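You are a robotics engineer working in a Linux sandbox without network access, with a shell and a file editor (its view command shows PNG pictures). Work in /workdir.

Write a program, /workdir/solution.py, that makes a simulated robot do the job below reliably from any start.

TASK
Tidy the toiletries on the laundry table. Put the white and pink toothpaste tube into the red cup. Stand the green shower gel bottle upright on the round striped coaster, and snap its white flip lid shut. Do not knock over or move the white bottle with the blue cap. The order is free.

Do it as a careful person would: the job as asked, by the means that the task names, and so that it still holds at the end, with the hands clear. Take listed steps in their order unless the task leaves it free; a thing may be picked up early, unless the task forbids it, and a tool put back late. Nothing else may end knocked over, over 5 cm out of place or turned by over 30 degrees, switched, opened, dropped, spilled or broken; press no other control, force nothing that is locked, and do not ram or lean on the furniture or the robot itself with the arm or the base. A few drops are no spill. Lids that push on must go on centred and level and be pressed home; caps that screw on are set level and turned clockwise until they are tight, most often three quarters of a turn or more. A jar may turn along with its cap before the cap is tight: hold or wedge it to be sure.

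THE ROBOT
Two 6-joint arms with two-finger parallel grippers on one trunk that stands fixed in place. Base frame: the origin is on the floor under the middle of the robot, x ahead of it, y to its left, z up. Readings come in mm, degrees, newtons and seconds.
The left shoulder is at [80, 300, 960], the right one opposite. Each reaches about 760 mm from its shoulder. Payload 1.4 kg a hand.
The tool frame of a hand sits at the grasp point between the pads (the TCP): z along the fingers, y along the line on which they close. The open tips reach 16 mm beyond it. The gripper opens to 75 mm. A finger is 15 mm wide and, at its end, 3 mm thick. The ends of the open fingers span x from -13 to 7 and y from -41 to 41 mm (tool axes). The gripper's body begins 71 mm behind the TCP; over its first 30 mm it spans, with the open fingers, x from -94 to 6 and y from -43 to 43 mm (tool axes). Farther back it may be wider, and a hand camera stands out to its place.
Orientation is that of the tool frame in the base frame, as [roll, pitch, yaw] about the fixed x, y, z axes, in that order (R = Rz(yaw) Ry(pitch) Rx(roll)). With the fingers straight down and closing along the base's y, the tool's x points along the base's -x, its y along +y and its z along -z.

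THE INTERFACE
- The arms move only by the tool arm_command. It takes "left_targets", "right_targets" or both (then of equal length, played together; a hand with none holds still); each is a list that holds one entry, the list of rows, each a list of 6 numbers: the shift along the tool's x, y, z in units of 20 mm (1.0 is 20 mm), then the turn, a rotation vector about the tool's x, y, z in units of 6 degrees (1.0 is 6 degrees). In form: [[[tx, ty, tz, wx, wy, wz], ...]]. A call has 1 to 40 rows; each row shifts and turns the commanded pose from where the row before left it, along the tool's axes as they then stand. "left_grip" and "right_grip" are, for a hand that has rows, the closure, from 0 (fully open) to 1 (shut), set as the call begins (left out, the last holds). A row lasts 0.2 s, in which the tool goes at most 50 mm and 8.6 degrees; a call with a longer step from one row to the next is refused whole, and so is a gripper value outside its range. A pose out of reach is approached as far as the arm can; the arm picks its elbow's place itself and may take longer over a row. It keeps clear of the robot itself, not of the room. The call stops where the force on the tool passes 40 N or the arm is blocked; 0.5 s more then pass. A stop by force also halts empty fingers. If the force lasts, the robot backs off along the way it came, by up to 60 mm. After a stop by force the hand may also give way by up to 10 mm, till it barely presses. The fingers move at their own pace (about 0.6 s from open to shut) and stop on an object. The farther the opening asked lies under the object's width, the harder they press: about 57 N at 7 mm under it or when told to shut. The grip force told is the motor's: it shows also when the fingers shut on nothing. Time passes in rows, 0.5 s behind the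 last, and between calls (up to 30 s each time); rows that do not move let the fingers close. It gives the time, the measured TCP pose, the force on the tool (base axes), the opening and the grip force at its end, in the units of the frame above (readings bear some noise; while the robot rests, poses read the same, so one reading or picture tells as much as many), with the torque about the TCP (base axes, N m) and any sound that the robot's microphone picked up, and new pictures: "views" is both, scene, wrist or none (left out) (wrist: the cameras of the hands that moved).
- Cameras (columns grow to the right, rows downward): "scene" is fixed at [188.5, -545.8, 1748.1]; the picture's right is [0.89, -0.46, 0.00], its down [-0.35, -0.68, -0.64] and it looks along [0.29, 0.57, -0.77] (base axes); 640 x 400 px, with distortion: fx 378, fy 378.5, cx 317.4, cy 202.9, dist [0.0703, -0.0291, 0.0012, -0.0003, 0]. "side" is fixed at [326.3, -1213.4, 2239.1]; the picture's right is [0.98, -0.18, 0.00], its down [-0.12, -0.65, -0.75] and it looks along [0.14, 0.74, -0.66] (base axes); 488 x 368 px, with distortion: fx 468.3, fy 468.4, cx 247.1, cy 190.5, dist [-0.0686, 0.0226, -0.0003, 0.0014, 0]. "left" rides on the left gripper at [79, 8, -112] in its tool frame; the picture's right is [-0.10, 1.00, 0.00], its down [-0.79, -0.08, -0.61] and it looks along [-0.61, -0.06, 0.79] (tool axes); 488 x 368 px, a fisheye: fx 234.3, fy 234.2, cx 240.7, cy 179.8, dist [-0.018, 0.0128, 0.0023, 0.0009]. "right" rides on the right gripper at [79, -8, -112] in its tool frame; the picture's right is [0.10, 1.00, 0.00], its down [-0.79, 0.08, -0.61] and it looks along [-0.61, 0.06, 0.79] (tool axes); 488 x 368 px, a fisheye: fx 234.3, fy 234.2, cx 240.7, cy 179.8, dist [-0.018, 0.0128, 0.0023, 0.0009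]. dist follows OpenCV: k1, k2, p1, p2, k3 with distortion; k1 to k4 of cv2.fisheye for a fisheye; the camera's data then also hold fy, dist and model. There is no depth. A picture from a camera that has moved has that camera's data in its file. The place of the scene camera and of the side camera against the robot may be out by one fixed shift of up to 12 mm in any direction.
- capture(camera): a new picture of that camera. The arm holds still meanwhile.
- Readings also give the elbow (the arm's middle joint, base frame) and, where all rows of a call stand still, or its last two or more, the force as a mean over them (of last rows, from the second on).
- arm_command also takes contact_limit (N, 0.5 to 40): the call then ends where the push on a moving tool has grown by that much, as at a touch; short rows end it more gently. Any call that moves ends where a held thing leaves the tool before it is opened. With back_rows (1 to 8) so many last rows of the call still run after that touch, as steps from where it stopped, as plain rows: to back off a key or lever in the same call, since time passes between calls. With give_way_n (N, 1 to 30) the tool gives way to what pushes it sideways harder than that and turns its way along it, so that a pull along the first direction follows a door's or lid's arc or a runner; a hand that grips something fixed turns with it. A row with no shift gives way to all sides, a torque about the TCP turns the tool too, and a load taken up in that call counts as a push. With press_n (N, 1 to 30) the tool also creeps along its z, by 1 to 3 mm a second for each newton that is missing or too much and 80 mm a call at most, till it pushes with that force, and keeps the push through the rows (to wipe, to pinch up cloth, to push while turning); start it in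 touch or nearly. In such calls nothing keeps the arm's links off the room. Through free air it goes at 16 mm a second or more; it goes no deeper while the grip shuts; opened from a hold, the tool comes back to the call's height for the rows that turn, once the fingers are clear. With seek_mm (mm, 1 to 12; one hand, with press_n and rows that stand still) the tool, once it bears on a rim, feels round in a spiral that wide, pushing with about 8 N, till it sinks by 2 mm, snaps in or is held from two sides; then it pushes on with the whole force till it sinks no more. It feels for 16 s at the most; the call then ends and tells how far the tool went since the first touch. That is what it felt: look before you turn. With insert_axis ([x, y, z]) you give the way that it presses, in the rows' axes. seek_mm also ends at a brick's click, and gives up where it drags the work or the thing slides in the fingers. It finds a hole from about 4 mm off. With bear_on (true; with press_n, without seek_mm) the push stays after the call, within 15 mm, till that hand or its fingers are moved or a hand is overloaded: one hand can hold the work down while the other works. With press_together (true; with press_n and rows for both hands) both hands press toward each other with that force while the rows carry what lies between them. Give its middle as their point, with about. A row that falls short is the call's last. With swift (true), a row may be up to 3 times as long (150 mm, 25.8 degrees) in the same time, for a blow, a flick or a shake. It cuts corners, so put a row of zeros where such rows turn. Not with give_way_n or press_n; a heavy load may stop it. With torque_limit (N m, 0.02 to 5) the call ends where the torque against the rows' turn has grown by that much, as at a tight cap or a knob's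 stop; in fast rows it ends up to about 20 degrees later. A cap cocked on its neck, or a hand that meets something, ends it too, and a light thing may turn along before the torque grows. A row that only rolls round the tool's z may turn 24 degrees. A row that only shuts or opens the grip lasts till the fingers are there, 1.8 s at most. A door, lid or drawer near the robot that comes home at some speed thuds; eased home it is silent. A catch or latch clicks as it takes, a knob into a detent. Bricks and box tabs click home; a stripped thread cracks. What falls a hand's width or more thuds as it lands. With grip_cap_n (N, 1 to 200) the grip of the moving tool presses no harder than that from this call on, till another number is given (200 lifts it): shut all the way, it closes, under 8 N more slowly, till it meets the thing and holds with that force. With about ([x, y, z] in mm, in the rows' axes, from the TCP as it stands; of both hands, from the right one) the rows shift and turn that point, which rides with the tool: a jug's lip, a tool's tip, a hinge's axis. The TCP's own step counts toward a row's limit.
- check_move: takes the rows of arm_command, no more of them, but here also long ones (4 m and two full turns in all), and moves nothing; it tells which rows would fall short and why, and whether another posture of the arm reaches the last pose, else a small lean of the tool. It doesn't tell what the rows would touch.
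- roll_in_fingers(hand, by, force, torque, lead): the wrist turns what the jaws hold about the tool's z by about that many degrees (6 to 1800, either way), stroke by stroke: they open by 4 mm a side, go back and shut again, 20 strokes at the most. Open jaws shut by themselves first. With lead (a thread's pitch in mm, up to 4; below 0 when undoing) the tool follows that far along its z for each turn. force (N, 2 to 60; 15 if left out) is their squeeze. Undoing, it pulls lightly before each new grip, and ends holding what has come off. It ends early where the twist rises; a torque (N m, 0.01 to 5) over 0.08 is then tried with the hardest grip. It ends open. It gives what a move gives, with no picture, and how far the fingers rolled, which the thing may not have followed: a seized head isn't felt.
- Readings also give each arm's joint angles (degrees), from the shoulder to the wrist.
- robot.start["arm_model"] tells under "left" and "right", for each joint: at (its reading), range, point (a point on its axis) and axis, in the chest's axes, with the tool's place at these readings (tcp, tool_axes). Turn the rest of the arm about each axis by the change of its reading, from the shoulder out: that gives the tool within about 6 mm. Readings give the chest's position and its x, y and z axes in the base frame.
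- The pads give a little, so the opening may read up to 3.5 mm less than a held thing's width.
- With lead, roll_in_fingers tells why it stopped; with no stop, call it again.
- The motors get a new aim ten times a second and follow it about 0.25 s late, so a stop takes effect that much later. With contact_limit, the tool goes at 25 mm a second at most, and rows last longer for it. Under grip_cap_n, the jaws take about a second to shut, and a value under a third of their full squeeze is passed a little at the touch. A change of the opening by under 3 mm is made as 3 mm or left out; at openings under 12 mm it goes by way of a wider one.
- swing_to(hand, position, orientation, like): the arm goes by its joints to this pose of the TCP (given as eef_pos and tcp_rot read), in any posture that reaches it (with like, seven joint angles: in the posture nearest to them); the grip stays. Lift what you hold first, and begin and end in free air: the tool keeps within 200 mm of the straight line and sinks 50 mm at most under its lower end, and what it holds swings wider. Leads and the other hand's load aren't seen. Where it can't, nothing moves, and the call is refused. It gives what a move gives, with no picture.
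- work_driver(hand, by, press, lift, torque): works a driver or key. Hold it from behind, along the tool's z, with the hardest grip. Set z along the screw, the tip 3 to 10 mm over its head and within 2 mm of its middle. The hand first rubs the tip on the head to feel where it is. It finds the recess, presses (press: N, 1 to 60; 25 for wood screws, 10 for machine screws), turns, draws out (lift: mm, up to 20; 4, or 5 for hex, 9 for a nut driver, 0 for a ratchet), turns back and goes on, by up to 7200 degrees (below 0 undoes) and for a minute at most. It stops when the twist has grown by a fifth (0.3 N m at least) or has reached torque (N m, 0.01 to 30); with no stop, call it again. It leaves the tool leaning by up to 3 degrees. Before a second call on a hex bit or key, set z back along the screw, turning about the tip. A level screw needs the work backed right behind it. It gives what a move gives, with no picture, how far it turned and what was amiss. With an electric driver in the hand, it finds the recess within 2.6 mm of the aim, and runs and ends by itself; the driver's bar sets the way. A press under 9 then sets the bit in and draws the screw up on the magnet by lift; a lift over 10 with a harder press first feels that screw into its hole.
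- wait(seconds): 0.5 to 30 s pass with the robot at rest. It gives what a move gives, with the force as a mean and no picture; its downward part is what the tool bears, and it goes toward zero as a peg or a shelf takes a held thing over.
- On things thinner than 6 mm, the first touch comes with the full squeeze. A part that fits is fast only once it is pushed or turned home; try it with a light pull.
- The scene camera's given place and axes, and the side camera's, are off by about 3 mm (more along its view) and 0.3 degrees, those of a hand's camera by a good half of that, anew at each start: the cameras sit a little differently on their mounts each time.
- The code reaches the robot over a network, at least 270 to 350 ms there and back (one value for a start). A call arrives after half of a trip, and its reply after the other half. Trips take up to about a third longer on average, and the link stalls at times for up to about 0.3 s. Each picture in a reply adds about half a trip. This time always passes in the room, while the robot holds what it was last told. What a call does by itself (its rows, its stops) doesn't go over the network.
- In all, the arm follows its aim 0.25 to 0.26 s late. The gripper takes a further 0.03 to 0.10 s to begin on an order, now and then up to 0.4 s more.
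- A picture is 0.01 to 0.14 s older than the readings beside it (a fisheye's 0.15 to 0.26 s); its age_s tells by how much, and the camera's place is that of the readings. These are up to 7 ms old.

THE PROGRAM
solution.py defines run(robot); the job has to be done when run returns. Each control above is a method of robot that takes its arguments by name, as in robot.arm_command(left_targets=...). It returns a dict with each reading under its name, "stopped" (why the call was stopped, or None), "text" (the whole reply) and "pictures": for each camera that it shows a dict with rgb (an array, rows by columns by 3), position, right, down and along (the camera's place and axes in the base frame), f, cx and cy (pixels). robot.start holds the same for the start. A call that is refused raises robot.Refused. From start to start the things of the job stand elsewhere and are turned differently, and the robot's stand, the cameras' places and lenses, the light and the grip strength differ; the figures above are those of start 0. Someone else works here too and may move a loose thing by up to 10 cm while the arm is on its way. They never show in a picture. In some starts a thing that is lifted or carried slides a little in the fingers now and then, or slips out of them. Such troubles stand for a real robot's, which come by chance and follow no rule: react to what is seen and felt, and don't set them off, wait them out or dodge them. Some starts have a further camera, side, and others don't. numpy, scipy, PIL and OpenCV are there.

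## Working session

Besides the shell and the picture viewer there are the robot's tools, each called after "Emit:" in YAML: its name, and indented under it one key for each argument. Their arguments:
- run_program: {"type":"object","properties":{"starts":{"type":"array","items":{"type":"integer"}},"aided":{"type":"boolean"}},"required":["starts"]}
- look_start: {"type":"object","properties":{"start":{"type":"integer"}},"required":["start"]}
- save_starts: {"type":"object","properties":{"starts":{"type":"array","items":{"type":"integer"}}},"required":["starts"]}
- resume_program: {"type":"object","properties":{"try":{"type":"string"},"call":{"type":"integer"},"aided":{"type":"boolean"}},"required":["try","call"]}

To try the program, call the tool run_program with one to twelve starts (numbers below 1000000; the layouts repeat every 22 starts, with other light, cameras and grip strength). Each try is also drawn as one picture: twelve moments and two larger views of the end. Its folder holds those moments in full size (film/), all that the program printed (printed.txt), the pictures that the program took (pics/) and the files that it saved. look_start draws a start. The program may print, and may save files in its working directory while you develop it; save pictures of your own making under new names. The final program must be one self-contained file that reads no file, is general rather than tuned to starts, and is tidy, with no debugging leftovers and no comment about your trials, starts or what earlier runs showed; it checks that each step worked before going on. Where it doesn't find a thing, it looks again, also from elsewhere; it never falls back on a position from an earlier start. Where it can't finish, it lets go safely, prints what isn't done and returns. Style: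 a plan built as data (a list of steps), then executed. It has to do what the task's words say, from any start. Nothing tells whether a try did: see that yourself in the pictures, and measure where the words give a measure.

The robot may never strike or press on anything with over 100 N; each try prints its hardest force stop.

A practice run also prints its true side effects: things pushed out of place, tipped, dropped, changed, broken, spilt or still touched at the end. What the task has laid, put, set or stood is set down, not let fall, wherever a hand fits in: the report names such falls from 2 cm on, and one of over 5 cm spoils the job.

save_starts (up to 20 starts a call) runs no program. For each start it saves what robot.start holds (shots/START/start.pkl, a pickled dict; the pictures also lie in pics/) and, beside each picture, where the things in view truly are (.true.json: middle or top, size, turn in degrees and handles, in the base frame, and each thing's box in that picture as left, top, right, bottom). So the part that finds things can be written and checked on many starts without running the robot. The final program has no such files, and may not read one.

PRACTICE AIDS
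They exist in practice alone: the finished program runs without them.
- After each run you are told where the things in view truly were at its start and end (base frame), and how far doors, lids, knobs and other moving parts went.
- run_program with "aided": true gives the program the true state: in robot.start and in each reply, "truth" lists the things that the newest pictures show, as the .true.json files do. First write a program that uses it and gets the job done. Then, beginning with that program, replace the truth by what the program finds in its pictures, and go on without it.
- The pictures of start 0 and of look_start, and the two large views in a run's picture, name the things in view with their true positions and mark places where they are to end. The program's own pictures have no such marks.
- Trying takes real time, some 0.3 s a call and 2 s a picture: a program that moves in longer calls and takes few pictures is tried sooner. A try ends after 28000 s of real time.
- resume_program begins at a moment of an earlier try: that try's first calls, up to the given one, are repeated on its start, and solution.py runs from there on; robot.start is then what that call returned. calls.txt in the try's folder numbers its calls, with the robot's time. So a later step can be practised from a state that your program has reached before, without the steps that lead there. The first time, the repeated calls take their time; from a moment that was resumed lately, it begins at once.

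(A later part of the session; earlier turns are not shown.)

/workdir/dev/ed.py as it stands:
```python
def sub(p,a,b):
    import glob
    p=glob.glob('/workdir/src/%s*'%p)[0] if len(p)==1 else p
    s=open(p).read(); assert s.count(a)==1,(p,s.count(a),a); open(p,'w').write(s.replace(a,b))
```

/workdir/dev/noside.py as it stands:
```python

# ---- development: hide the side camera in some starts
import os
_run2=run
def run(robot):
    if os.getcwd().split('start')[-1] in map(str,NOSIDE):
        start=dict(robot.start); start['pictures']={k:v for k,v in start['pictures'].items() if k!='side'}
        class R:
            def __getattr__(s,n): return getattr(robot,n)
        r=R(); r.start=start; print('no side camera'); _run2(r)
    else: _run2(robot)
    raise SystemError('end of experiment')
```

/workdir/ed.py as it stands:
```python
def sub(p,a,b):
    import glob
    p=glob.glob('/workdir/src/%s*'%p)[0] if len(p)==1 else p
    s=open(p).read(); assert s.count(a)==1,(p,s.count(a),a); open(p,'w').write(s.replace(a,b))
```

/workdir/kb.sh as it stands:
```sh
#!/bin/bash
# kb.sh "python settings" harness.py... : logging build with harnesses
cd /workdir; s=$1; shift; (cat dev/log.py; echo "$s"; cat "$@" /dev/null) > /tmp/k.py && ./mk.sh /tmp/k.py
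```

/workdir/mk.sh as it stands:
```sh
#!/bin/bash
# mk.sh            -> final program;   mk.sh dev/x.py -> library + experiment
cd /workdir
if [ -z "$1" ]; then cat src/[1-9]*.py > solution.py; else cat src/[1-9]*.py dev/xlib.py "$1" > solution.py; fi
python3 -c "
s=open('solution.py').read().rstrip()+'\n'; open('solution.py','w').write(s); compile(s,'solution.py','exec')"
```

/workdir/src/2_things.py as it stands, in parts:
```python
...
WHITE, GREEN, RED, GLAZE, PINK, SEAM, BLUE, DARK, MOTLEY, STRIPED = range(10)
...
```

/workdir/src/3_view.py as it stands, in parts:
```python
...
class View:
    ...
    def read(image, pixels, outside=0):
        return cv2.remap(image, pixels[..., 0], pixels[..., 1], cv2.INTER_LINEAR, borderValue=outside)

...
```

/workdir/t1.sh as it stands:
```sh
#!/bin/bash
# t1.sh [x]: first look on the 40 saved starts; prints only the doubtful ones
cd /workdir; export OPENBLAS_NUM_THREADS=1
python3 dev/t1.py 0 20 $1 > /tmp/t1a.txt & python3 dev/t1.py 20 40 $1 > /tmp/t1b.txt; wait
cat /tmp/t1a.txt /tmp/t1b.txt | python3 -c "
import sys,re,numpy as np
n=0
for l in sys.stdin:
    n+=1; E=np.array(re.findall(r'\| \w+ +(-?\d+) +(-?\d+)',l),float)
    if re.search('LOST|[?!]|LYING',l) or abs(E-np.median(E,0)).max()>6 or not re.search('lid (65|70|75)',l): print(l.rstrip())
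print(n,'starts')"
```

View /workdir/viz/o.png

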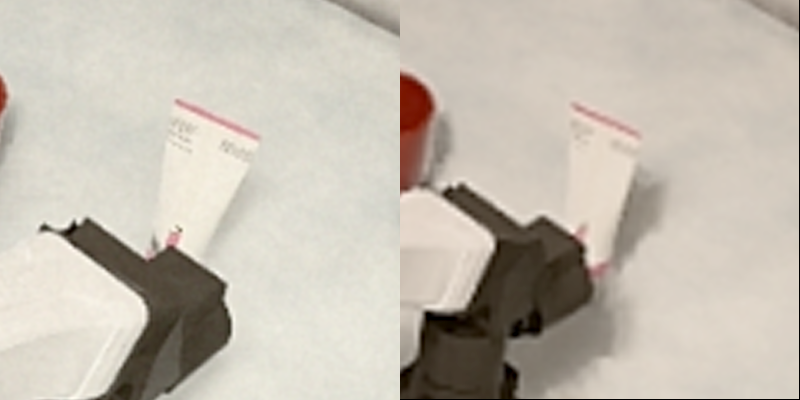

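```bash
cd /workdir && export OPENBLAS_NUM_THREADS=1 && python3 - <<'E'
from ed import sub
sub('3',"TELLING = (GREEN, RED, GLAZE, PINK, BLUE, STRIPED)      # colours that tell a thing from its surroundings",
        "TELLING = (GREEN, RED, GLAZE, PINK, SEAM, BLUE, STRIPED)    # colours that tell a thing from what is round it")
sub('3','''                sums += area @ self.read(self.colours[shape.colour[k[0]]], uv)[0], area.sum()
''','''                due = np.where(shape.colour[k] == SEAM, 0.35, 1)    # so thin a line comes out pale
                sums += area @ self.read(self.colours[shape.colour[k[0]]], uv)[0], area @ due
''')
E
./t1.sh; python3 dev/replay.py 82 18 19 20 22; awk 'length>110' src/*.py
```

```text
28 3.7s | cup   1  -5 1.03 | cle   2  -3 1.07 | bot  -1  -4 1.17 y   0 | coa   1  -3 0.94 | tub   1  -4 1.19 y   1 lid 80
40 starts
18 r 7.5s  | cup? 2 1 -0 | cle 2 0 0 | bot 1 -0 -1 l0/0 | coa 2 1 0 | tub 2 -1 -0 l1/0 | lid 0/-0.0
19 lr 8.4s  | cup 2 1 -0 | cle 2 0 0 | bot 1 0 -1 l0/0 | coa 2 1 0 | tub 2 -1 -0 l1/0 | lid 0/-0.0
20 lr 9.6s  | cup 2 0 -0 | cle 2 0 -0 | bot 1 0 -1 l0/0 | coa 2 1 0 | tub 2 -1 -0 l1/0 | lid 0/-0.0
22 r 6.3s  | cup 2 0 -0 | cle 2 0 -0 | bot 1 -0 -1 l0/0 | coa 2 1 0 | tub 1 -2 2 l1/0 | lid 0/-0.0
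```

```bash
cd /workdir && export OPENBLAS_NUM_THREADS=1 && (time timeout 560 python3 dev/t8.py '03[01]') 2>&1 | cut -c1-200
```

```text
ns/030_start50 19  | cup? 2 -1 -0 | cle 3 -2 -0 | bot 3 -1 -1 l0/0 | coa 3 -1 1 | tub -7 3 -0 l6/0 | lid 0/-0.0
ns/030_start61 15  | cup -0 -5 -0 | cle 0 -5 0 | bot 1 -5 -0 l0/0 | coa 1 -4 0 | tub -5 -5 1 l6/1 | lid 0/-0.0
ns/031_start81 19  | cup 6 4 -0 | cle 5 3 -0 | bot 3 3 -1 l1/0 | coa 6 2 0 | tub 12 -3 2 l2/0 | lid 0/-0.0
ns/031_start84 22  | cup -2 -2 0 | cle -2 -2 -0 | bot -2 -2 -1 l0/0 | coa -1 -2 0 | tub -4 -3 6 l8/0 | lid 0/-0.0
ns/031_start84 23  | cup -2 -2 0 | cle -2 -2 -0 | bot -2 -3 -1 l0/0 | coa -1 -2 0 | tub -2 -2 5 l7/0 | lid 0/-0.0
415 open: {'cup': 10, 'cleaner': 0, 'bottle': 2, 'coaster': 43, 'tube': 0} worst mean 1.17

real	7m26.779s
user	13m1.538s
sys	0m2.471s
```

```bash
cd /workdir && ./kb.sh "NOSIDE=(86,92,100,104)" dev/noside.py && tail -2 solution.py
```

```text
    else: _run2(robot)
    raise SystemError('end of experiment')
```

Emit:
run_program:
  starts: [104,86,87,88,90,91,92,94,96,97,100,105]
  aided: true

```text
start 104: the program crashed; ended at 229 s after 141 calls; force stops 0; side effects: none; picture: runs/032_start104/film.png
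truly, at the start (base frame, mm): toothpaste tube middle [642.0, -237.0, 982.0], turned -131.0 degrees; glazed cup middle [728.0, -61.0, 945.0], turned 85.0 degrees; shower gel bottle middle [465.0, 38.0, 988.0], turned -53.0 degrees; beaded coaster middle [598.0, 185.0, 904.0], turned 26.0 degrees; shower gel bottle flip lid middle [478.0, 48.0, 1097.0], turned to 70.0 degrees (shut 0.0, open 150.0); cream cleaner middle [852.0, -32.0, 1003.0], turned -36.0 degrees; laundry table right drawer middle [566.0, -473.0, 798.0], slid to 0.0 (shut 0.0, open 270.0); laundry table left drawer middle [566.0, 32.0, 798.0], slid to 0.0 (shut 0.0, open 270.0)
truly, at the end (base frame, mm): toothpaste tube middle [728.0, -58.0, 987.0], turned -160.0 degrees; glazed cup middle [728.0, -61.0, 945.0], turned 85.0 degrees; shower gel bottle middle [591.0, 189.0, 996.0], turned -40.0 degrees; beaded coaster middle [598.0, 185.0, 904.0], turned 26.0 degrees; shower gel bottle flip lid middle [591.0, 189.0, 1088.0], turned to -0.0 degrees (shut 0.0, open 150.0); cream cleaner middle [852.0, -32.0, 1003.0], turned -36.0 degrees; fuse box main breaker middle [364.0, 350.0, 1381.0], turned to 28.0 degrees (shut -28.0, open 28.0); fuse box lights breaker middle [390.0, 355.0, 1379.0], turned to 28.0 degrees (shut -28.0, open 28.0); fuse box sockets breaker middle [408.0, 355.0, 1379.0], turned to 28.0 degrees (shut -28.0, open 28.0); fuse box cover middle [480.0, 334.0, 1357.0], turned to -0.0 degrees (shut 0.0, open 100.0); fuse box oven breaker middle [570.0, 355.0, 1379.0], turned to 28.0 degrees (shut -28.0, open 28.0)
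truly, parts that move: shower gel bottle flip lid turns from 0 (shut) to 150 (open) degrees: 70 at the start, -0 to 70 on the way, -0 at the end; laundry table right drawer slides from 0 (shut) to 270 (open) mm: 0 at the start, 0 to 0 on the way, 0 at the end; laundry table left drawer slides from 0 (shut) to 270 (open) mm: 0 at the start, 0 to 0 on the way, 0 at the end; fuse box cover turns from 0 (shut) to 100 (open) degrees: -0 at the start, -0 to -0 on the way, -0 at the end; fuse box main breaker turns from -28 (shut) to 28 (open) degrees: 28 at the start, 28 to 28 on the way, 28 at the end; fuse box lights breaker turns from -28 (shut) to 28 (open) degrees: 28 at the start, 28 to 28 on the way, 28 at the end; fuse box sockets breaker turns from -28 (shut) to 28 (open) degrees: 28 at the start, 28 to 28 on the way, 28 at the end; fuse box oven breaker turns from -28 (shut) to 28 (open) degrees: 28 at the start, 28 to 28 on the way, 28 at the end
no side camera
All done.
Traceback (most recent call last):
  File "solution.py", line 1695, in run
    raise SystemError('end of experiment')
SystemError: end of experiment

start 86: the program crashed; ended at 187 s after 102 calls; force stops 0; side effects: none; picture: runs/032_start86/film.png
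truly, at the start (base frame, mm): toothpaste tube middle [631.0, -149.0, 982.0], turned 137.0 degrees; glazed cup middle [716.0, -37.0, 945.0], turned -88.0 degrees; shower gel bottle middle [492.0, 69.0, 988.0], turned 9.0 degrees; beaded coaster middle [530.0, 252.0, 904.0], turned 22.0 degrees; shower gel bottle flip lid middle [489.0, 85.0, 1097.0], turned to 70.0 degrees (shut 0.0, open 150.0); cream cleaner middle [741.0, 223.0, 1003.0], turned -171.0 degrees; spray bottle trigger middle [400.0, -603.0, 1125.0], turned to -0.0 degrees (shut 0.0, open 20.0); spray bottle middle [400.0, -640.0, 1035.0], turned -90.0 degrees; laundry table left drawer middle [466.0, 132.0, 798.0], slid to 0.0 (shut 0.0, open 270.0); laundry table right drawer middle [466.0, -373.0, 798.0], slid to 0.0 (shut 0.0, open 270.0); fuse box cover middle [380.0, 434.0, 1357.0], turned to -0.0 degrees (shut 0.0, open 100.0); fuse box main breaker middle [264.0, 450.0, 1381.0], turned to 28.0 degrees (shut -28.0, open 28.0); cream cleaner flip lid middle [741.0, 223.0, 1110.0], turned to -0.0 degrees (shut 0.0, open 150.0)
truly, at the end (base frame, mm): toothpaste tube middle [717.0, -35.0, 987.0], turned -158.0 degrees; glazed cup middle [716.0, -37.0, 945.0], turned -88.0 degrees; shower gel bottle middle [527.0, 252.0, 996.0], turned 66.0 degrees; beaded coaster middle [530.0, 252.0, 904.0], turned 22.0 degrees; shower gel bottle flip lid middle [528.0, 252.0, 1088.0], turned to -0.0 degrees (shut 0.0, open 150.0); cream cleaner middle [741.0, 223.0, 1003.0], turned -171.0 degrees; fuse box cover middle [380.0, 434.0, 1357.0], turned to -0.0 degrees (shut 0.0, open 100.0); fuse box main breaker middle [264.0, 450.0, 1381.0], turned to 28.0 degrees (shut -28.0, open 28.0); spray bottle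 trigger middle [400.0, -603.0, 1125.0], turned to -0.0 degrees (shut 0.0, open 20.0); fuse box oven breaker middle [470.0, 455.0, 1379.0], turned to 28.0 degrees (shut -28.0, open 28.0); laundry table left drawer middle [466.0, 132.0, 798.0], slid to 0.0 (shut 0.0, open 270.0); laundry table right drawer middle [466.0, -373.0, 798.0], slid to 0.0 (shut 0.0, open 270.0); spray bottle middle [400.0, -640.0, 1035.0], turned -90.0 degrees
truly, parts that move: shower gel bottle flip lid turns from 0 (shut) to 150 (open) degrees: 70 at the start, -0 to 70 on the way, -0 at the end; spray bottle trigger turns from 0 (shut) to 20 (open) degrees: -0 at the start, -0 to -0 on the way, -0 at the end; laundry table left drawer slides from 0 (shut) to 270 (open) mm: 0 at the start, 0 to 0 on the way, 0 at the end; laundry table right drawer slides from 0 (shut) to 270 (open) mm: 0 at the start, 0 to 0 on the way, 0 at the end; fuse box cover turns from 0 (shut) to 100 (open) degrees: -0 at the start, -0 to -0 on the way, -0 at the end; fuse box main breaker turns from -28 (shut) to 28 (open) degrees: 28 at the start, 28 to 28 on the way, 28 at the end; cream cleaner flip lid turns from 0 (shut) to 150 (open) degrees: -0 at the start, -0 to -0 on the way, -0 at the end; fuse box oven breaker turns from -28 (shut) to 28 (open) degrees: 28 at the start, 28 to 28 on the way, 28 at the end
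no side camera
All done.
Traceback (most recent call last):
  File "solution.py", line 1695, in run
    raise SystemError('end of experiment')
SystemError: end of experiment

start 87: the program crashed; ended at 251 s after 157 calls; force stops 0; side effects: none; picture: runs/032_start87/film.png
truly, at the start (base frame, mm): toothpaste tube middle [557.0, -318.0, 982.0], turned 168.0 degrees; glazed cup middle [579.0, -71.0, 945.0], turned -59.0 degrees; shower gel bottle middle [373.0, 245.0, 988.0], turned -155.0 degrees; beaded coaster middle [583.0, 338.0, 904.0], turned 90.0 degrees; shower gel bottle flip lid middle [380.0, 230.0, 1097.0], turned to 70.0 degrees (shut 0.0, open 150.0); cream cleaner middle [899.0, 53.0, 1003.0], turned 159.0 degrees; laundry table right drawer middle [516.0, -423.0, 798.0], slid to 0.0 (shut 0.0, open 270.0); laundry table left drawer middle [516.0, 82.0, 798.0], slid to 0.0 (shut 0.0, open 270.0)
truly, at the end (base frame, mm): toothpaste tube middle [580.0, -71.0, 987.0], turned -157.0 degrees; glazed cup middle [579.0, -71.0, 945.0], turned -59.0 degrees; shower gel bottle middle [583.0, 342.0, 996.0], turned -110.0 degrees; beaded coaster middle [583.0, 338.0, 904.0], turned 90.0 degrees; shower gel bottle flip lid middle [582.0, 342.0, 1088.0], turned to -0.0 degrees (shut 0.0, open 150.0); cream cleaner middle [899.0, 53.0, 1003.0], turned 159.0 degrees; fuse box main breaker middle [314.0, 400.0, 1381.0], turned to 28.0 degrees (shut -28.0, open 28.0); fuse box lights breaker middle [340.0, 405.0, 1379.0], turned to 28.0 degrees (shut -28.0, open 28.0); fuse box sockets breaker middle [358.0, 405.0, 1379.0], turned to 28.0 degrees (shut -28.0, open 28.0); fuse box cover middle [430.0, 384.0, 1357.0], turned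 to -0.0 degrees (shut 0.0, open 100.0); fuse box oven breaker middle [520.0, 405.0, 1379.0], turned to 28.0 degrees (shut -28.0, open 28.0); spray bottle trigger middle [450.0, -653.0, 1125.0], turned to -0.0 degrees (shut 0.0, open 20.0)
truly, parts that move: shower gel bottle flip lid turns from 0 (shut) to 150 (open) degrees: 70 at the start, -0 to 70 on the way, -0 at the end; laundry table right drawer slides from 0 (shut) to 270 (open) mm: 0 at the start, 0 to 0 on the way, 0 at the end; laundry table left drawer slides from 0 (shut) to 270 (open) mm: 0 at the start, 0 to 0 on the way, 0 at the end; fuse box main breaker turns from -28 (shut) to 28 (open) degrees: 28 at the start, 28 to 28 on the way, 28 at the end; fuse box cover turns from 0 (shut) to 100 (open) degrees: -0 at the start, -0 to -0 on the way, -0 at the end; fuse box sockets breaker turns from -28 (shut) to 28 (open) degrees: 28 at the start, 28 to 28 on the way, 28 at the end; fuse box oven breaker turns from -28 (shut) to 28 (open) degrees: 28 at the start, 28 to 28 on the way, 28 at the end; spray bottle trigger turns from 0 (shut) to 20 (open) degrees: -0 at the start, -0 to -0 on the way, -0 at the end
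All done.
Traceback (most recent call last):
  File "solution.py", line 1695, in run
    raise SystemError('end of experiment')
SystemError: end of experiment

start 88: the program crashed; ended at 199 s after 127 calls; force stops 0; side effects: none; picture: runs/032_start88/film.png
truly, at the start (base frame, mm): toothpaste tube middle [511.0, -172.0, 982.0], turned -32.0 degrees; glazed cup middle [665.0, 116.0, 945.0], turned 91.0 degrees; shower gel bottle middle [479.0, 14.0, 988.0], turned 72.0 degrees; beaded coaster middle [568.0, 329.0, 904.0], turned 100.0 degrees; shower gel bottle flip lid middle [464.0, 19.0, 1097.0], turned to 70.0 degrees (shut 0.0, open 150.0); cream cleaner middle [938.0, 197.0, 1003.0], turned 153.0 degrees; laundry table right drawer middle [566.0, -373.0, 798.0], slid to 0.0 (shut 0.0, open 270.0); laundry table left drawer middle [566.0, 132.0, 798.0], slid to 0.0 (shut 0.0, open 270.0); spray bottle middle [500.0, -640.0, 1035.0], turned -90.0 degrees
truly, at the end (base frame, mm): toothpaste tube middle [665.0, 118.0, 987.0], turned -26.0 degrees; glazed cup middle [665.0, 116.0, 945.0], turned 91.0 degrees; shower gel bottle middle [563.0, 332.0, 996.0], turned 75.0 degrees; beaded coaster middle [568.0, 329.0, 904.0], turned 100.0 degrees; shower gel bottle flip lid middle [563.0, 332.0, 1088.0], turned to -0.0 degrees (shut 0.0, open 150.0); cream cleaner middle [938.0, 197.0, 1003.0], turned 153.0 degrees; fuse box main breaker middle [364.0, 450.0, 1381.0], turned to 28.0 degrees (shut -28.0, open 28.0); fuse box lights breaker middle [390.0, 455.0, 1379.0], turned to 28.0 degrees (shut -28.0, open 28.0); fuse box sockets breaker middle [408.0, 455.0, 1379.0], turned to 28.0 degrees (shut -28.0, open 28.0);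 fuse box cover middle [480.0, 434.0, 1357.0], turned to -0.0 degrees (shut 0.0, open 100.0); spray bottle trigger middle [500.0, -603.0, 1125.0], turned to -0.0 degrees (shut 0.0, open 20.0)
truly, parts that move: shower gel bottle flip lid turns from 0 (shut) to 150 (open) degrees: 70 at the start, -0 to 70 on the way, -0 at the end; laundry table right drawer slides from 0 (shut) to 270 (open) mm: 0 at the start, 0 to 0 on the way, 0 at the end; laundry table left drawer slides from 0 (shut) to 270 (open) mm: 0 at the start, 0 to 0 on the way, 0 at the end; fuse box cover turns from 0 (shut) to 100 (open) degrees: -0 at the start, -0 to -0 on the way, -0 at the end; fuse box lights breaker turns from -28 (shut) to 28 (open) degrees: 28 at the start, 28 to 28 on the way, 28 at the end; fuse box sockets breaker turns from -28 (shut) to 28 (open) degrees: 28 at the start, 28 to 28 on the way, 28 at the end; spray bottle trigger turns from 0 (shut) to 20 (open) degrees: -0 at the start, -0 to -0 on the way, -0 at the end; fuse box main breaker turns from -28 (shut) to 28 (open) degrees: 28 at the start, 28 to 28 on the way, 28 at the end
All done.
Traceback (most recent call last):
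  File "solution.py", line 1695, in run
    raise SystemError('end of experiment')
SystemError: end of experiment

start 90: the program crashed; ended at 208 s after 139 calls; force stops 0; side effects: none; picture: runs/032_start90/film.png
truly, at the start (base frame, mm): toothpaste tube middle [633.0, -240.0, 982.0], turned -165.0 degrees; glazed cup middle [763.0, -66.0, 945.0], turned 141.0 degrees; shower gel bottle middle [580.0, 11.0, 988.0], turned 86.0 degrees; beaded coaster middle [738.0, 135.0, 904.0], turned -172.0 degrees; shower gel bottle flip lid middle [564.0, 12.0, 1097.0], turned to 70.0 degrees (shut 0.0, open 150.0); cream cleaner middle [900.0, 59.0, 1003.0], turned -122.0 degrees; laundry table right drawer middle [566.0, -373.0, 798.0], slid to 0.0 (shut 0.0, open 270.0); laundry table left drawer middle [566.0, 132.0, 798.0], slid to 0.0 (shut 0.0, open 270.0); spray bottle middle [500.0, -640.0, 1035.0], turned -90.0 degrees
truly, at the end (base frame, mm): toothpaste tube middle [771.0, -65.0, 987.0], turned -141.0 degrees; glazed cup middle [763.0, -66.0, 945.0], turned 141.0 degrees; shower gel bottle middle [736.0, 138.0, 996.0], turned 126.0 degrees; beaded coaster middle [738.0, 135.0, 904.0], turned -172.0 degrees; shower gel bottle flip lid middle [736.0, 138.0, 1088.0], turned to -0.0 degrees (shut 0.0, open 150.0); cream cleaner middle [900.0, 59.0, 1003.0], turned -122.0 degrees; fuse box main breaker middle [364.0, 450.0, 1381.0], turned to 28.0 degrees (shut -28.0, open 28.0); fuse box lights breaker middle [390.0, 455.0, 1379.0], turned to 28.0 degrees (shut -28.0, open 28.0); fuse box sockets breaker middle [408.0, 455.0, 1379.0], turned to 28.0 degrees (shut -28.0, open 28.0); fuse box cover middle [480.0, 434.0,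 1357.0], turned to -0.0 degrees (shut 0.0, open 100.0); spray bottle trigger middle [500.0, -603.0, 1125.0], turned to -0.0 degrees (shut 0.0, open 20.0)
truly, parts that move: shower gel bottle flip lid turns from 0 (shut) to 150 (open) degrees: 70 at the start, -0 to 70 on the way, -0 at the end; laundry table right drawer slides from 0 (shut) to 270 (open) mm: 0 at the start, 0 to 0 on the way, 0 at the end; laundry table left drawer slides from 0 (shut) to 270 (open) mm: 0 at the start, 0 to 0 on the way, 0 at the end; fuse box cover turns from 0 (shut) to 100 (open) degrees: -0 at the start, -0 to -0 on the way, -0 at the end; fuse box lights breaker turns from -28 (shut) to 28 (open) degrees: 28 at the start, 28 to 28 on the way, 28 at the end; fuse box sockets breaker turns from -28 (shut) to 28 (open) degrees: 28 at the start, 28 to 28 on the way, 28 at the end; spray bottle trigger turns from 0 (shut) to 20 (open) degrees: -0 at the start, -0 to -0 on the way, -0 at the end; fuse box main breaker turns from -28 (shut) to 28 (open) degrees: 28 at the start, 28 to 28 on the way, 28 at the end
All done.
Traceback (most recent call last):
  File "solution.py", line 1695, in run
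    raise SystemError('end of experiment')
SystemError: end of experiment

start 91: the program crashed; ended at 188 s after 120 calls; force stops 0; side effects: none; picture: runs/032_start91/film.png
truly, at the start (base frame, mm): toothpaste tube middle [663.0, -235.0, 982.0], turned 101.0 degrees; glazed cup middle [619.0, -54.0, 945.0], turned -95.0 degrees; shower gel bottle middle [501.0, 92.0, 988.0], turned 121.0 degrees; beaded coaster middle [584.0, 270.0, 904.0], turned 179.0 degrees; shower gel bottle flip lid middle [487.0, 84.0, 1097.0], turned to 70.0 degrees (shut 0.0, open 150.0); cream cleaner middle [757.0, 251.0, 1003.0], turned 174.0 degrees; laundry table right drawer middle [616.0, -323.0, 798.0], slid to 0.0 (shut 0.0, open 270.0); laundry table left drawer middle [616.0, 182.0, 798.0], slid to 0.0 (shut 0.0, open 270.0); spray bottle middle [550.0, -590.0, 1035.0], turned -90.0 degrees; cream cleaner flip lid middle [757.0, 251.0, 1110.0], turned to -0.0 degrees (shut 0.0, open 150.0)
truly, at the end (base frame, mm): toothpaste tube middle [613.0, -53.0, 987.0], turned 164.0 degrees; glazed cup middle [619.0, -54.0, 945.0], turned -95.0 degrees; shower gel bottle middle [582.0, 270.0, 996.0], turned 128.0 degrees; beaded coaster middle [584.0, 270.0, 904.0], turned 179.0 degrees; shower gel bottle flip lid middle [583.0, 270.0, 1088.0], turned to -0.0 degrees (shut 0.0, open 150.0); cream cleaner middle [757.0, 251.0, 1003.0], turned 174.0 degrees; fuse box main breaker middle [414.0, 500.0, 1381.0], turned to 28.0 degrees (shut -28.0, open 28.0); fuse box sockets breaker middle [458.0, 505.0, 1379.0], turned to 28.0 degrees (shut -28.0, open 28.0); spray bottle trigger middle [550.0, -553.0, 1125.0], turned to -0.0 degrees (shut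 0.0, open 20.0); fuse box cover middle [530.0, 484.0, 1357.0], turned to -0.0 degrees (shut 0.0, open 100.0)
truly, parts that move: shower gel bottle flip lid turns from 0 (shut) to 150 (open) degrees: 70 at the start, -0 to 70 on the way, -0 at the end; laundry table right drawer slides from 0 (shut) to 270 (open) mm: 0 at the start, 0 to 0 on the way, 0 at the end; laundry table left drawer slides from 0 (shut) to 270 (open) mm: 0 at the start, 0 to 0 on the way, 0 at the end; cream cleaner flip lid turns from 0 (shut) to 150 (open) degrees: -0 at the start, -0 to -0 on the way, -0 at the end; fuse box cover turns from 0 (shut) to 100 (open) degrees: -0 at the start, -0 to -0 on the way, -0 at the end; fuse box sockets breaker turns from -28 (shut) to 28 (open) degrees: 28 at the start, 28 to 28 on the way, 28 at the end; spray bottle trigger turns from 0 (shut) to 20 (open) degrees: -0 at the start, -0 to -0 on the way, -0 at the end; fuse box main breaker turns from -28 (shut) to 28 (open) degrees: 28 at the start, 28 to 28 on the way, 28 at the end
All done.
Traceback (most recent call last):
  File "solution.py", line 1695, in run
    raise SystemError('end of experiment')
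SystemError: end of experiment

start 92: the program crashed; ended at 195 s after 111 calls; force stops 0; side effects: none; picture: runs/032_start92/film.png
truly, at the start (base frame, mm): toothpaste tube middle [590.0, -199.0, 982.0], turned -153.0 degrees; glazed cup middle [740.0, 97.0, 945.0], turned 96.0 degrees; shower gel bottle middle [526.0, 185.0, 988.0], turned -93.0 degrees; beaded coaster middle [726.0, 223.0, 904.0], turned 94.0 degrees; shower gel bottle flip lid middle [542.0, 184.0, 1097.0], turned to 70.0 degrees (shut 0.0, open 150.0); cream cleaner middle [913.0, 312.0, 1003.0], turned -23.0 degrees; spray bottle middle [600.0, -440.0, 1035.0], turned -90.0 degrees; laundry table left drawer middle [666.0, 332.0, 798.0], slid to 0.0 (shut 0.0, open 270.0); laundry table right drawer middle [666.0, -173.0, 798.0], slid to 0.0 (shut 0.0, open 270.0); spray bottle trigger middle [600.0, -403.0, 1125.0], turned to -0.0 degrees (shut 0.0, open 20.0)
truly, at the end (base frame, mm): toothpaste tube middle [748.0, 100.0, 988.0], turned -151.0 degrees; glazed cup middle [740.0, 97.0, 945.0], turned 96.0 degrees; shower gel bottle middle [726.0, 223.0, 996.0], turned -121.0 degrees; beaded coaster middle [726.0, 223.0, 904.0], turned 94.0 degrees; shower gel bottle flip lid middle [726.0, 223.0, 1088.0], turned to -0.0 degrees (shut 0.0, open 150.0); cream cleaner middle [913.0, 312.0, 1003.0], turned -23.0 degrees; spray bottle trigger middle [600.0, -403.0, 1125.0], turned to -0.0 degrees (shut 0.0, open 20.0); spray bottle middle [600.0, -440.0, 1035.0], turned -90.0 degrees
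truly, parts that move: shower gel bottle flip lid turns from 0 (shut) to 150 (open) degrees: 70 at the start, -0 to 70 on the way, -0 at the end; laundry table left drawer slides from 0 (shut) to 270 (open) mm: 0 at the start, 0 to 0 on the way, 0 at the end; laundry table right drawer slides from 0 (shut) to 270 (open) mm: 0 at the start, 0 to 0 on the way, 0 at the end; spray bottle trigger turns from 0 (shut) to 20 (open) degrees: -0 at the start, -0 to -0 on the way, -0 at the end; cream cleaner flip lid turns from 0 (shut) to 150 (open) degrees: -0 at the start, -0 to -0 on the way, -0 at the end; iron heat dial turns from 0 (shut) to 270 (open) degrees: 0 at the start, 0 to 0 on the way, 0 at the end
no side camera
All done.
Traceback (most recent call last):
  File "solution.py", line 1695, in run
    raise SystemError('end of experiment')
SystemError: end of experiment

start 94: the program crashed; ended at 228 s after 142 calls; force stops 0; side effects: none; picture: runs/032_start94/film.png
truly, at the start (base frame, mm): toothpaste tube middle [535.0, -263.0, 982.0], turned -77.0 degrees; glazed cup middle [689.0, -247.0, 945.0], turned 2.0 degrees; shower gel bottle middle [554.0, -3.0, 988.0], turned 119.0 degrees; beaded coaster middle [754.0, 161.0, 904.0], turned -171.0 degrees; shower gel bottle flip lid middle [540.0, -11.0, 1097.0], turned to 70.0 degrees (shut 0.0, open 150.0); cream cleaner middle [942.0, 77.0, 1003.0], turned 4.0 degrees; laundry table right drawer middle [566.0, -373.0, 798.0], slid to 0.0 (shut 0.0, open 270.0); laundry table left drawer middle [566.0, 132.0, 798.0], slid to 0.0 (shut 0.0, open 270.0); spray bottle middle [500.0, -640.0, 1035.0], turned -90.0 degrees; spray bottle trigger middle [500.0, -603.0, 1125.0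], turned to -0.0 degrees (shut 0.0, open 20.0)
truly, at the end (base frame, mm): toothpaste tube middle [693.0, -248.0, 987.0], turned -15.0 degrees; glazed cup middle [689.0, -247.0, 945.0], turned 2.0 degrees; shower gel bottle middle [753.0, 164.0, 996.0], turned 128.0 degrees; beaded coaster middle [754.0, 161.0, 904.0], turned -171.0 degrees; shower gel bottle flip lid middle [754.0, 164.0, 1088.0], turned to -0.0 degrees (shut 0.0, open 150.0); cream cleaner middle [942.0, 77.0, 1003.0], turned 4.0 degrees; fuse box main breaker middle [364.0, 450.0, 1381.0], turned to 28.0 degrees (shut -28.0, open 28.0); fuse box lights breaker middle [390.0, 455.0, 1379.0], turned to 28.0 degrees (shut -28.0, open 28.0); fuse box sockets breaker middle [408.0, 455.0, 1379.0], turned to 28.0 degrees (shut -28.0, open 28.0); fuse box cover middle [480.0, 434.0, 1357.0], turned to -0.0 degrees (shut 0.0, open 100.0); spray bottle trigger middle [500.0, -603.0, 1125.0], turned to -0.0 degrees (shut 0.0, open 20.0)
truly, parts that move: shower gel bottle flip lid turns from 0 (shut) to 150 (open) degrees: 70 at the start, -0 to 70 on the way, -0 at the end; laundry table right drawer slides from 0 (shut) to 270 (open) mm: 0 at the start, 0 to 0 on the way, 0 at the end; laundry table left drawer slides from 0 (shut) to 270 (open) mm: 0 at the start, 0 to 0 on the way, 0 at the end; spray bottle trigger turns from 0 (shut) to 20 (open) degrees: -0 at the start, -0 to -0 on the way, -0 at the end; fuse box main breaker turns from -28 (shut) to 28 (open) degrees: 28 at the start, 28 to 28 on the way, 28 at the end; fuse box cover turns from 0 (shut) to 100 (open) degrees: -0 at the start, -0 to -0 on the way, -0 at the end; fuse box lights breaker turns from -28 (shut) to 28 (open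) degrees: 28 at the start, 28 to 28 on the way, 28 at the end; fuse box sockets breaker turns from -28 (shut) to 28 (open) degrees: 28 at the start, 28 to 28 on the way, 28 at the end
All done.
Traceback (most recent call last):
  File "solution.py", line 1695, in run
    raise SystemError('end of experiment')
SystemError: end of experiment

start 96: the program crashed; ended at 191 s after 126 calls; force stops 0; side effects: none; picture: runs/032_start96/film.png
truly, at the start (base frame, mm): toothpaste tube middle [678.0, -21.0, 982.0], turned -162.0 degrees; glazed cup middle [681.0, 76.0, 945.0], turned 8.0 degrees; shower gel bottle middle [542.0, 308.0, 988.0], turned 85.0 degrees; beaded coaster middle [664.0, 255.0, 904.0], turned -117.0 degrees; shower gel bottle flip lid middle [526.0, 309.0, 1097.0], turned to 70.0 degrees (shut 0.0, open 150.0); cream cleaner middle [915.0, 176.0, 1003.0], turned -47.0 degrees; laundry table right drawer middle [566.0, -323.0, 798.0], slid to 0.0 (shut 0.0, open 270.0); laundry table left drawer middle [566.0, 182.0, 798.0], slid to 0.0 (shut 0.0, open 270.0); spray bottle middle [500.0, -590.0, 1035.0], turned -90.0 degrees; spray bottle trigger middle [500.0, -553.0, 1125.0], turned to -0.0 degrees (shut 0.0, open 20.0)
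truly, at the end (base frame, mm): toothpaste tube middle [676.0, 79.0, 987.0], turned 170.0 degrees; glazed cup middle [681.0, 76.0, 945.0], turned 8.0 degrees; shower gel bottle middle [662.0, 254.0, 996.0], turned 66.0 degrees; beaded coaster middle [664.0, 255.0, 904.0], turned -117.0 degrees; shower gel bottle flip lid middle [662.0, 254.0, 1088.0], turned to -0.0 degrees (shut 0.0, open 150.0); cream cleaner middle [915.0, 176.0, 1003.0], turned -47.0 degrees; fuse box main breaker middle [364.0, 500.0, 1381.0], turned to 28.0 degrees (shut -28.0, open 28.0); fuse box lights breaker middle [390.0, 505.0, 1379.0], turned to 28.0 degrees (shut -28.0, open 28.0); fuse box sockets breaker middle [408.0, 505.0, 1379.0], turned to 28.0 degrees (shut -28.0, open 28.0); spray bottle trigger middle [500.0, -553.0, 1125.0], turned to -0.0 degrees (shut 0.0, open 20.0); fuse box cover middle [480.0, 484.0, 1357.0], turned to -0.0 degrees (shut 0.0, open 100.0)
truly, parts that move: shower gel bottle flip lid turns from 0 (shut) to 150 (open) degrees: 70 at the start, -0 to 70 on the way, -0 at the end; laundry table right drawer slides from 0 (shut) to 270 (open) mm: 0 at the start, 0 to 0 on the way, 0 at the end; laundry table left drawer slides from 0 (shut) to 270 (open) mm: 0 at the start, 0 to 0 on the way, 0 at the end; spray bottle trigger turns from 0 (shut) to 20 (open) degrees: -0 at the start, -0 to -0 on the way, -0 at the end; fuse box main breaker turns from -28 (shut) to 28 (open) degrees: 28 at the start, 28 to 28 on the way, 28 at the end; fuse box lights breaker turns from -28 (shut) to 28 (open) degrees: 28 at the start, 28 to 28 on the way, 28 at the end; fuse box sockets breaker turns from -28 (shut) to 28 (open) degrees: 28 at the start, 28 to 28 on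 the way, 28 at the end; fuse box cover turns from 0 (shut) to 100 (open) degrees: -0 at the start, -0 to -0 on the way, -0 at the end
All done.
Traceback (most recent call last):
  File "solution.py", line 1695, in run
    raise SystemError('end of experiment')
SystemError: end of experiment

start 97: the program crashed; ended at 198 s after 127 calls; force stops 0; side effects: none; picture: runs/032_start97/film.png
truly, at the start (base frame, mm): toothpaste tube middle [513.0, -236.0, 982.0], turned 136.0 degrees; glazed cup middle [793.0, -156.0, 945.0], turned 177.0 degrees; shower gel bottle middle [488.0, 210.0, 988.0], turned 77.0 degrees; beaded coaster middle [645.0, 143.0, 904.0], turned -134.0 degrees; shower gel bottle flip lid middle [472.0, 214.0, 1097.0], turned to 70.0 degrees (shut 0.0, open 150.0); cream cleaner middle [912.0, 156.0, 1003.0], turned 28.0 degrees; laundry table right drawer middle [566.0, -423.0, 798.0], slid to 0.0 (shut 0.0, open 270.0); laundry table left drawer middle [566.0, 82.0, 798.0], slid to 0.0 (shut 0.0, open 270.0); spray bottle middle [500.0, -690.0, 1035.0], turned -90.0 degrees
truly, at the end (base frame, mm): toothpaste tube middle [799.0, -154.0, 987.0], turned -179.0 degrees; glazed cup middle [793.0, -156.0, 945.0], turned 177.0 degrees; shower gel bottle middle [641.0, 143.0, 996.0], turned 45.0 degrees; beaded coaster middle [645.0, 143.0, 904.0], turned -134.0 degrees; shower gel bottle flip lid middle [642.0, 143.0, 1088.0], turned to -0.0 degrees (shut 0.0, open 150.0); cream cleaner middle [912.0, 156.0, 1003.0], turned 28.0 degrees; fuse box main breaker middle [364.0, 400.0, 1381.0], turned to 28.0 degrees (shut -28.0, open 28.0); fuse box lights breaker middle [390.0, 405.0, 1379.0], turned to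 28.0 degrees (shut -28.0, open 28.0); fuse box sockets breaker middle [408.0, 405.0, 1379.0], turned to 28.0 degrees (shut -28.0, open 28.0); fuse box cover middle [480.0, 384.0, 1357.0], turned to -0.0 degrees (shut 0.0, open 100.0); fuse box oven breaker middle [570.0, 405.0, 1379.0], turned to 28.0 degrees (shut -28.0, open 28.0)
truly, parts that move: shower gel bottle flip lid turns from 0 (shut) to 150 (open) degrees: 70 at the start, -0 to 70 on the way, -0 at the end; laundry table right drawer slides from 0 (shut) to 270 (open) mm: 0 at the start, 0 to 0 on the way, 0 at the end; laundry table left drawer slides from 0 (shut) to 270 (open) mm: 0 at the start, 0 to 0 on the way, 0 at the end; fuse box main breaker turns from -28 (shut) to 28 (open) degrees: 28 at the start, 28 to 28 on the way, 28 at the end; fuse box cover turns from 0 (shut) to 100 (open) degrees: -0 at the start, -0 to -0 on the way, -0 at the end; fuse box lights breaker turns from -28 (shut) to 28 (open) degrees: 28 at the start, 28 to 28 on the way, 28 at the end; fuse box sockets breaker turns from -28 (shut) to 28 (open) degrees: 28 at the start, 28 to 28 on the way, 28 at the end; fuse box oven breaker turns from -28 (shut) to 28 (open) degrees: 28 at the start, 28 to 28 on the way, 28 at the end
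All done.
Traceback (most recent call last):
  File "solution.py", line 1695, in run
    raise SystemError('end of experiment')
SystemError: end of experiment

start 100: the program crashed; ended at 181 s after 107 calls; force stops 0; side effects: none; picture: runs/032_start100/film.png
truly, at the start (base frame, mm): toothpaste tube middle [621.0, -162.0, 982.0], turned 56.0 degrees; glazed cup middle [716.0, 7.0, 945.0], turned 178.0 degrees; shower gel bottle middle [551.0, 79.0, 988.0], turned -114.0 degrees; beaded coaster middle [677.0, 191.0, 904.0], turned -55.0 degrees; shower gel bottle flip lid middle [566.0, 72.0, 1097.0], turned to 70.0 degrees (shut 0.0, open 150.0); cream cleaner middle [860.0, 108.0, 1003.0], turned -2.0 degrees; spray bottle trigger middle [400.0, -603.0, 1125.0], turned to -0.0 degrees (shut 0.0, open 20.0); spray bottle middle [400.0, -640.0, 1035.0], turned -90.0 degrees; laundry table left drawer middle [466.0, 132.0, 798.0], slid to 0.0 (shut 0.0, open 270.0); laundry table right drawer middle [466.0, -373.0, 798.0], slid to 0.0 (shut 0.0, open 270.0); fuse box cover middle [380.0, 434.0, 1357.0], turned to -0.0 degrees (shut 0.0, open 100.0); fuse box main breaker middle [264.0, 450.0, 1381.0], turned to 28.0 degrees (shut -28.0, open 28.0)
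truly, at the end (base frame, mm): toothpaste tube middle [723.0, 11.0, 987.0], turned 26.0 degrees; glazed cup middle [716.0, 7.0, 945.0], turned 178.0 degrees; shower gel bottle middle [677.0, 190.0, 996.0], turned -124.0 degrees; beaded coaster middle [677.0, 191.0, 904.0], turned -55.0 degrees; shower gel bottle flip lid middle [677.0, 190.0, 1088.0], turned to -0.0 degrees (shut 0.0, open 150.0); cream cleaner middle [860.0, 108.0, 1003.0], turned -2.0 degrees; fuse box cover middle [380.0, 434.0, 1357.0], turned to -0.0 degrees (shut 0.0, open 100.0); fuse box main breaker middle [264.0, 450.0, 1381.0], turned to 28.0 degrees (shut -28.0, open 28.0); spray bottle trigger middle [400.0, -603.0, 1125.0], turned to -0.0 degrees (shut 0.0, open 20.0); fuse box oven breaker middle [470.0, 455.0, 1379.0], turned to 28.0 degrees (shut -28.0, open 28.0); laundry table right drawer middle [466.0, -373.0, 798.0], slid to 0.0 (shut 0.0, open 270.0); laundry table left drawer middle [466.0, 132.0, 798.0], slid to 0.0 (shut 0.0, open 270.0); spray bottle middle [400.0, -640.0, 1035.0], turned -90.0 degrees
truly, parts that move: shower gel bottle flip lid turns from 0 (shut) to 150 (open) degrees: 70 at the start, -0 to 70 on the way, -0 at the end; spray bottle trigger turns from 0 (shut) to 20 (open) degrees: -0 at the start, -0 to -0 on the way, -0 at the end; laundry table left drawer slides from 0 (shut) to 270 (open) mm: 0 at the start, 0 to 0 on the way, 0 at the end; laundry table right drawer slides from 0 (shut) to 270 (open) mm: 0 at the start, 0 to 0 on the way, 0 at the end; fuse box cover turns from 0 (shut) to 100 (open) degrees: -0 at the start, -0 to -0 on the way, -0 at the end; fuse box main breaker turns from -28 (shut) to 28 (open) degrees: 28 at the start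, 28 to 28 on the way, 28 at the end; fuse box oven breaker turns from -28 (shut) to 28 (open) degrees: 28 at the start, 28 to 28 on the way, 28 at the end; cream cleaner flip lid turns from 0 (shut) to 150 (open) degrees: -0 at the start, -0 to -0 on the way, -0 at the end
no side camera
All done.
Traceback (most recent call last):
  File "solution.py", line 1695, in run
    raise SystemError('end of experiment')
SystemError: end of experiment

start 105: the program crashed; ended at 195 s after 127 calls; force stops 0; side effects: none; picture: runs/032_start105/film.png
truly, at the start (base frame, mm): toothpaste tube middle [539.0, -380.0, 982.0], turned 33.0 degrees; glazed cup middle [604.0, -117.0, 945.0], turned -63.0 degrees; shower gel bottle middle [490.0, -37.0, 988.0], turned 122.0 degrees; beaded coaster middle [525.0, 214.0, 904.0], turned 179.0 degrees; shower gel bottle flip lid middle [476.0, -46.0, 1097.0], turned to 70.0 degrees (shut 0.0, open 150.0); cream cleaner middle [755.0, 161.0, 1003.0], turned -16.0 degrees; spray bottle middle [500.0, -640.0, 1035.0], turned -90.0 degrees; spray bottle trigger middle [500.0, -603.0, 1125.0], turned to -0.0 degrees (shut 0.0, open 20.0); laundry table left drawer middle [566.0, 132.0, 798.0], slid to 0.0 (shut 0.0, open 270.0); laundry table right drawer middle [566.0, -373.0, 798.0], slid to 0.0 (shut 0.0, open 270.0)
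truly, at the end (base frame, mm): toothpaste tube middle [600.0, -116.0, 987.0], turned -5.0 degrees; glazed cup middle [604.0, -117.0, 945.0], turned -63.0 degrees; shower gel bottle middle [523.0, 218.0, 996.0], turned 159.0 degrees; beaded coaster middle [525.0, 214.0, 904.0], turned 179.0 degrees; shower gel bottle flip lid middle [524.0, 218.0, 1088.0], turned to -0.0 degrees (shut 0.0, open 150.0); cream cleaner middle [755.0, 161.0, 1003.0], turned -16.0 degrees; fuse box main breaker middle [364.0, 450.0, 1381.0], turned to 28.0 degrees (shut -28.0, open 28.0); fuse box lights breaker middle [390.0, 455.0, 1379.0], turned to 28.0 degrees (shut -28.0, open 28.0); fuse box sockets breaker middle [408.0, 455.0, 1379.0], turned to 28.0 degrees (shut -28.0, open 28.0); fuse box cover middle [480.0, 434.0, 1357.0], turned to -0.0 degrees (shut 0.0, open 100.0); spray bottle trigger middle [500.0, -603.0, 1125.0], turned to -0.0 degrees (shut 0.0, open 20.0)
truly, parts that move: shower gel bottle flip lid turns from 0 (shut) to 150 (open) degrees: 70 at the start, -0 to 70 on the way, -0 at the end; spray bottle trigger turns from 0 (shut) to 20 (open) degrees: -0 at the start, -0 to -0 on the way, -0 at the end; laundry table left drawer slides from 0 (shut) to 270 (open) mm: 0 at the start, 0 to 0 on the way, 0 at the end; laundry table right drawer slides from 0 (shut) to 270 (open) mm: 0 at the start, 0 to 0 on the way, 0 at the end; fuse box main breaker turns from -28 (shut) to 28 (open) degrees: 28 at the start, 28 to 28 on the way, 28 at the end; fuse box cover turns from 0 (shut) to 100 (open) degrees: -0 at the start, -0 to -0 on the way, -0 at the end; fuse box lights breaker turns from -28 (shut) to 28 (open) degrees: 28 at the start, 28 to 28 on the way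, 28 at the end; fuse box sockets breaker turns from -28 (shut) to 28 (open) degrees: 28 at the start, 28 to 28 on the way, 28 at the end
All done.
Traceback (most recent call last):
  File "solution.py", line 1695, in run
    raise SystemError('end of experiment')
SystemError: end of experiment
```

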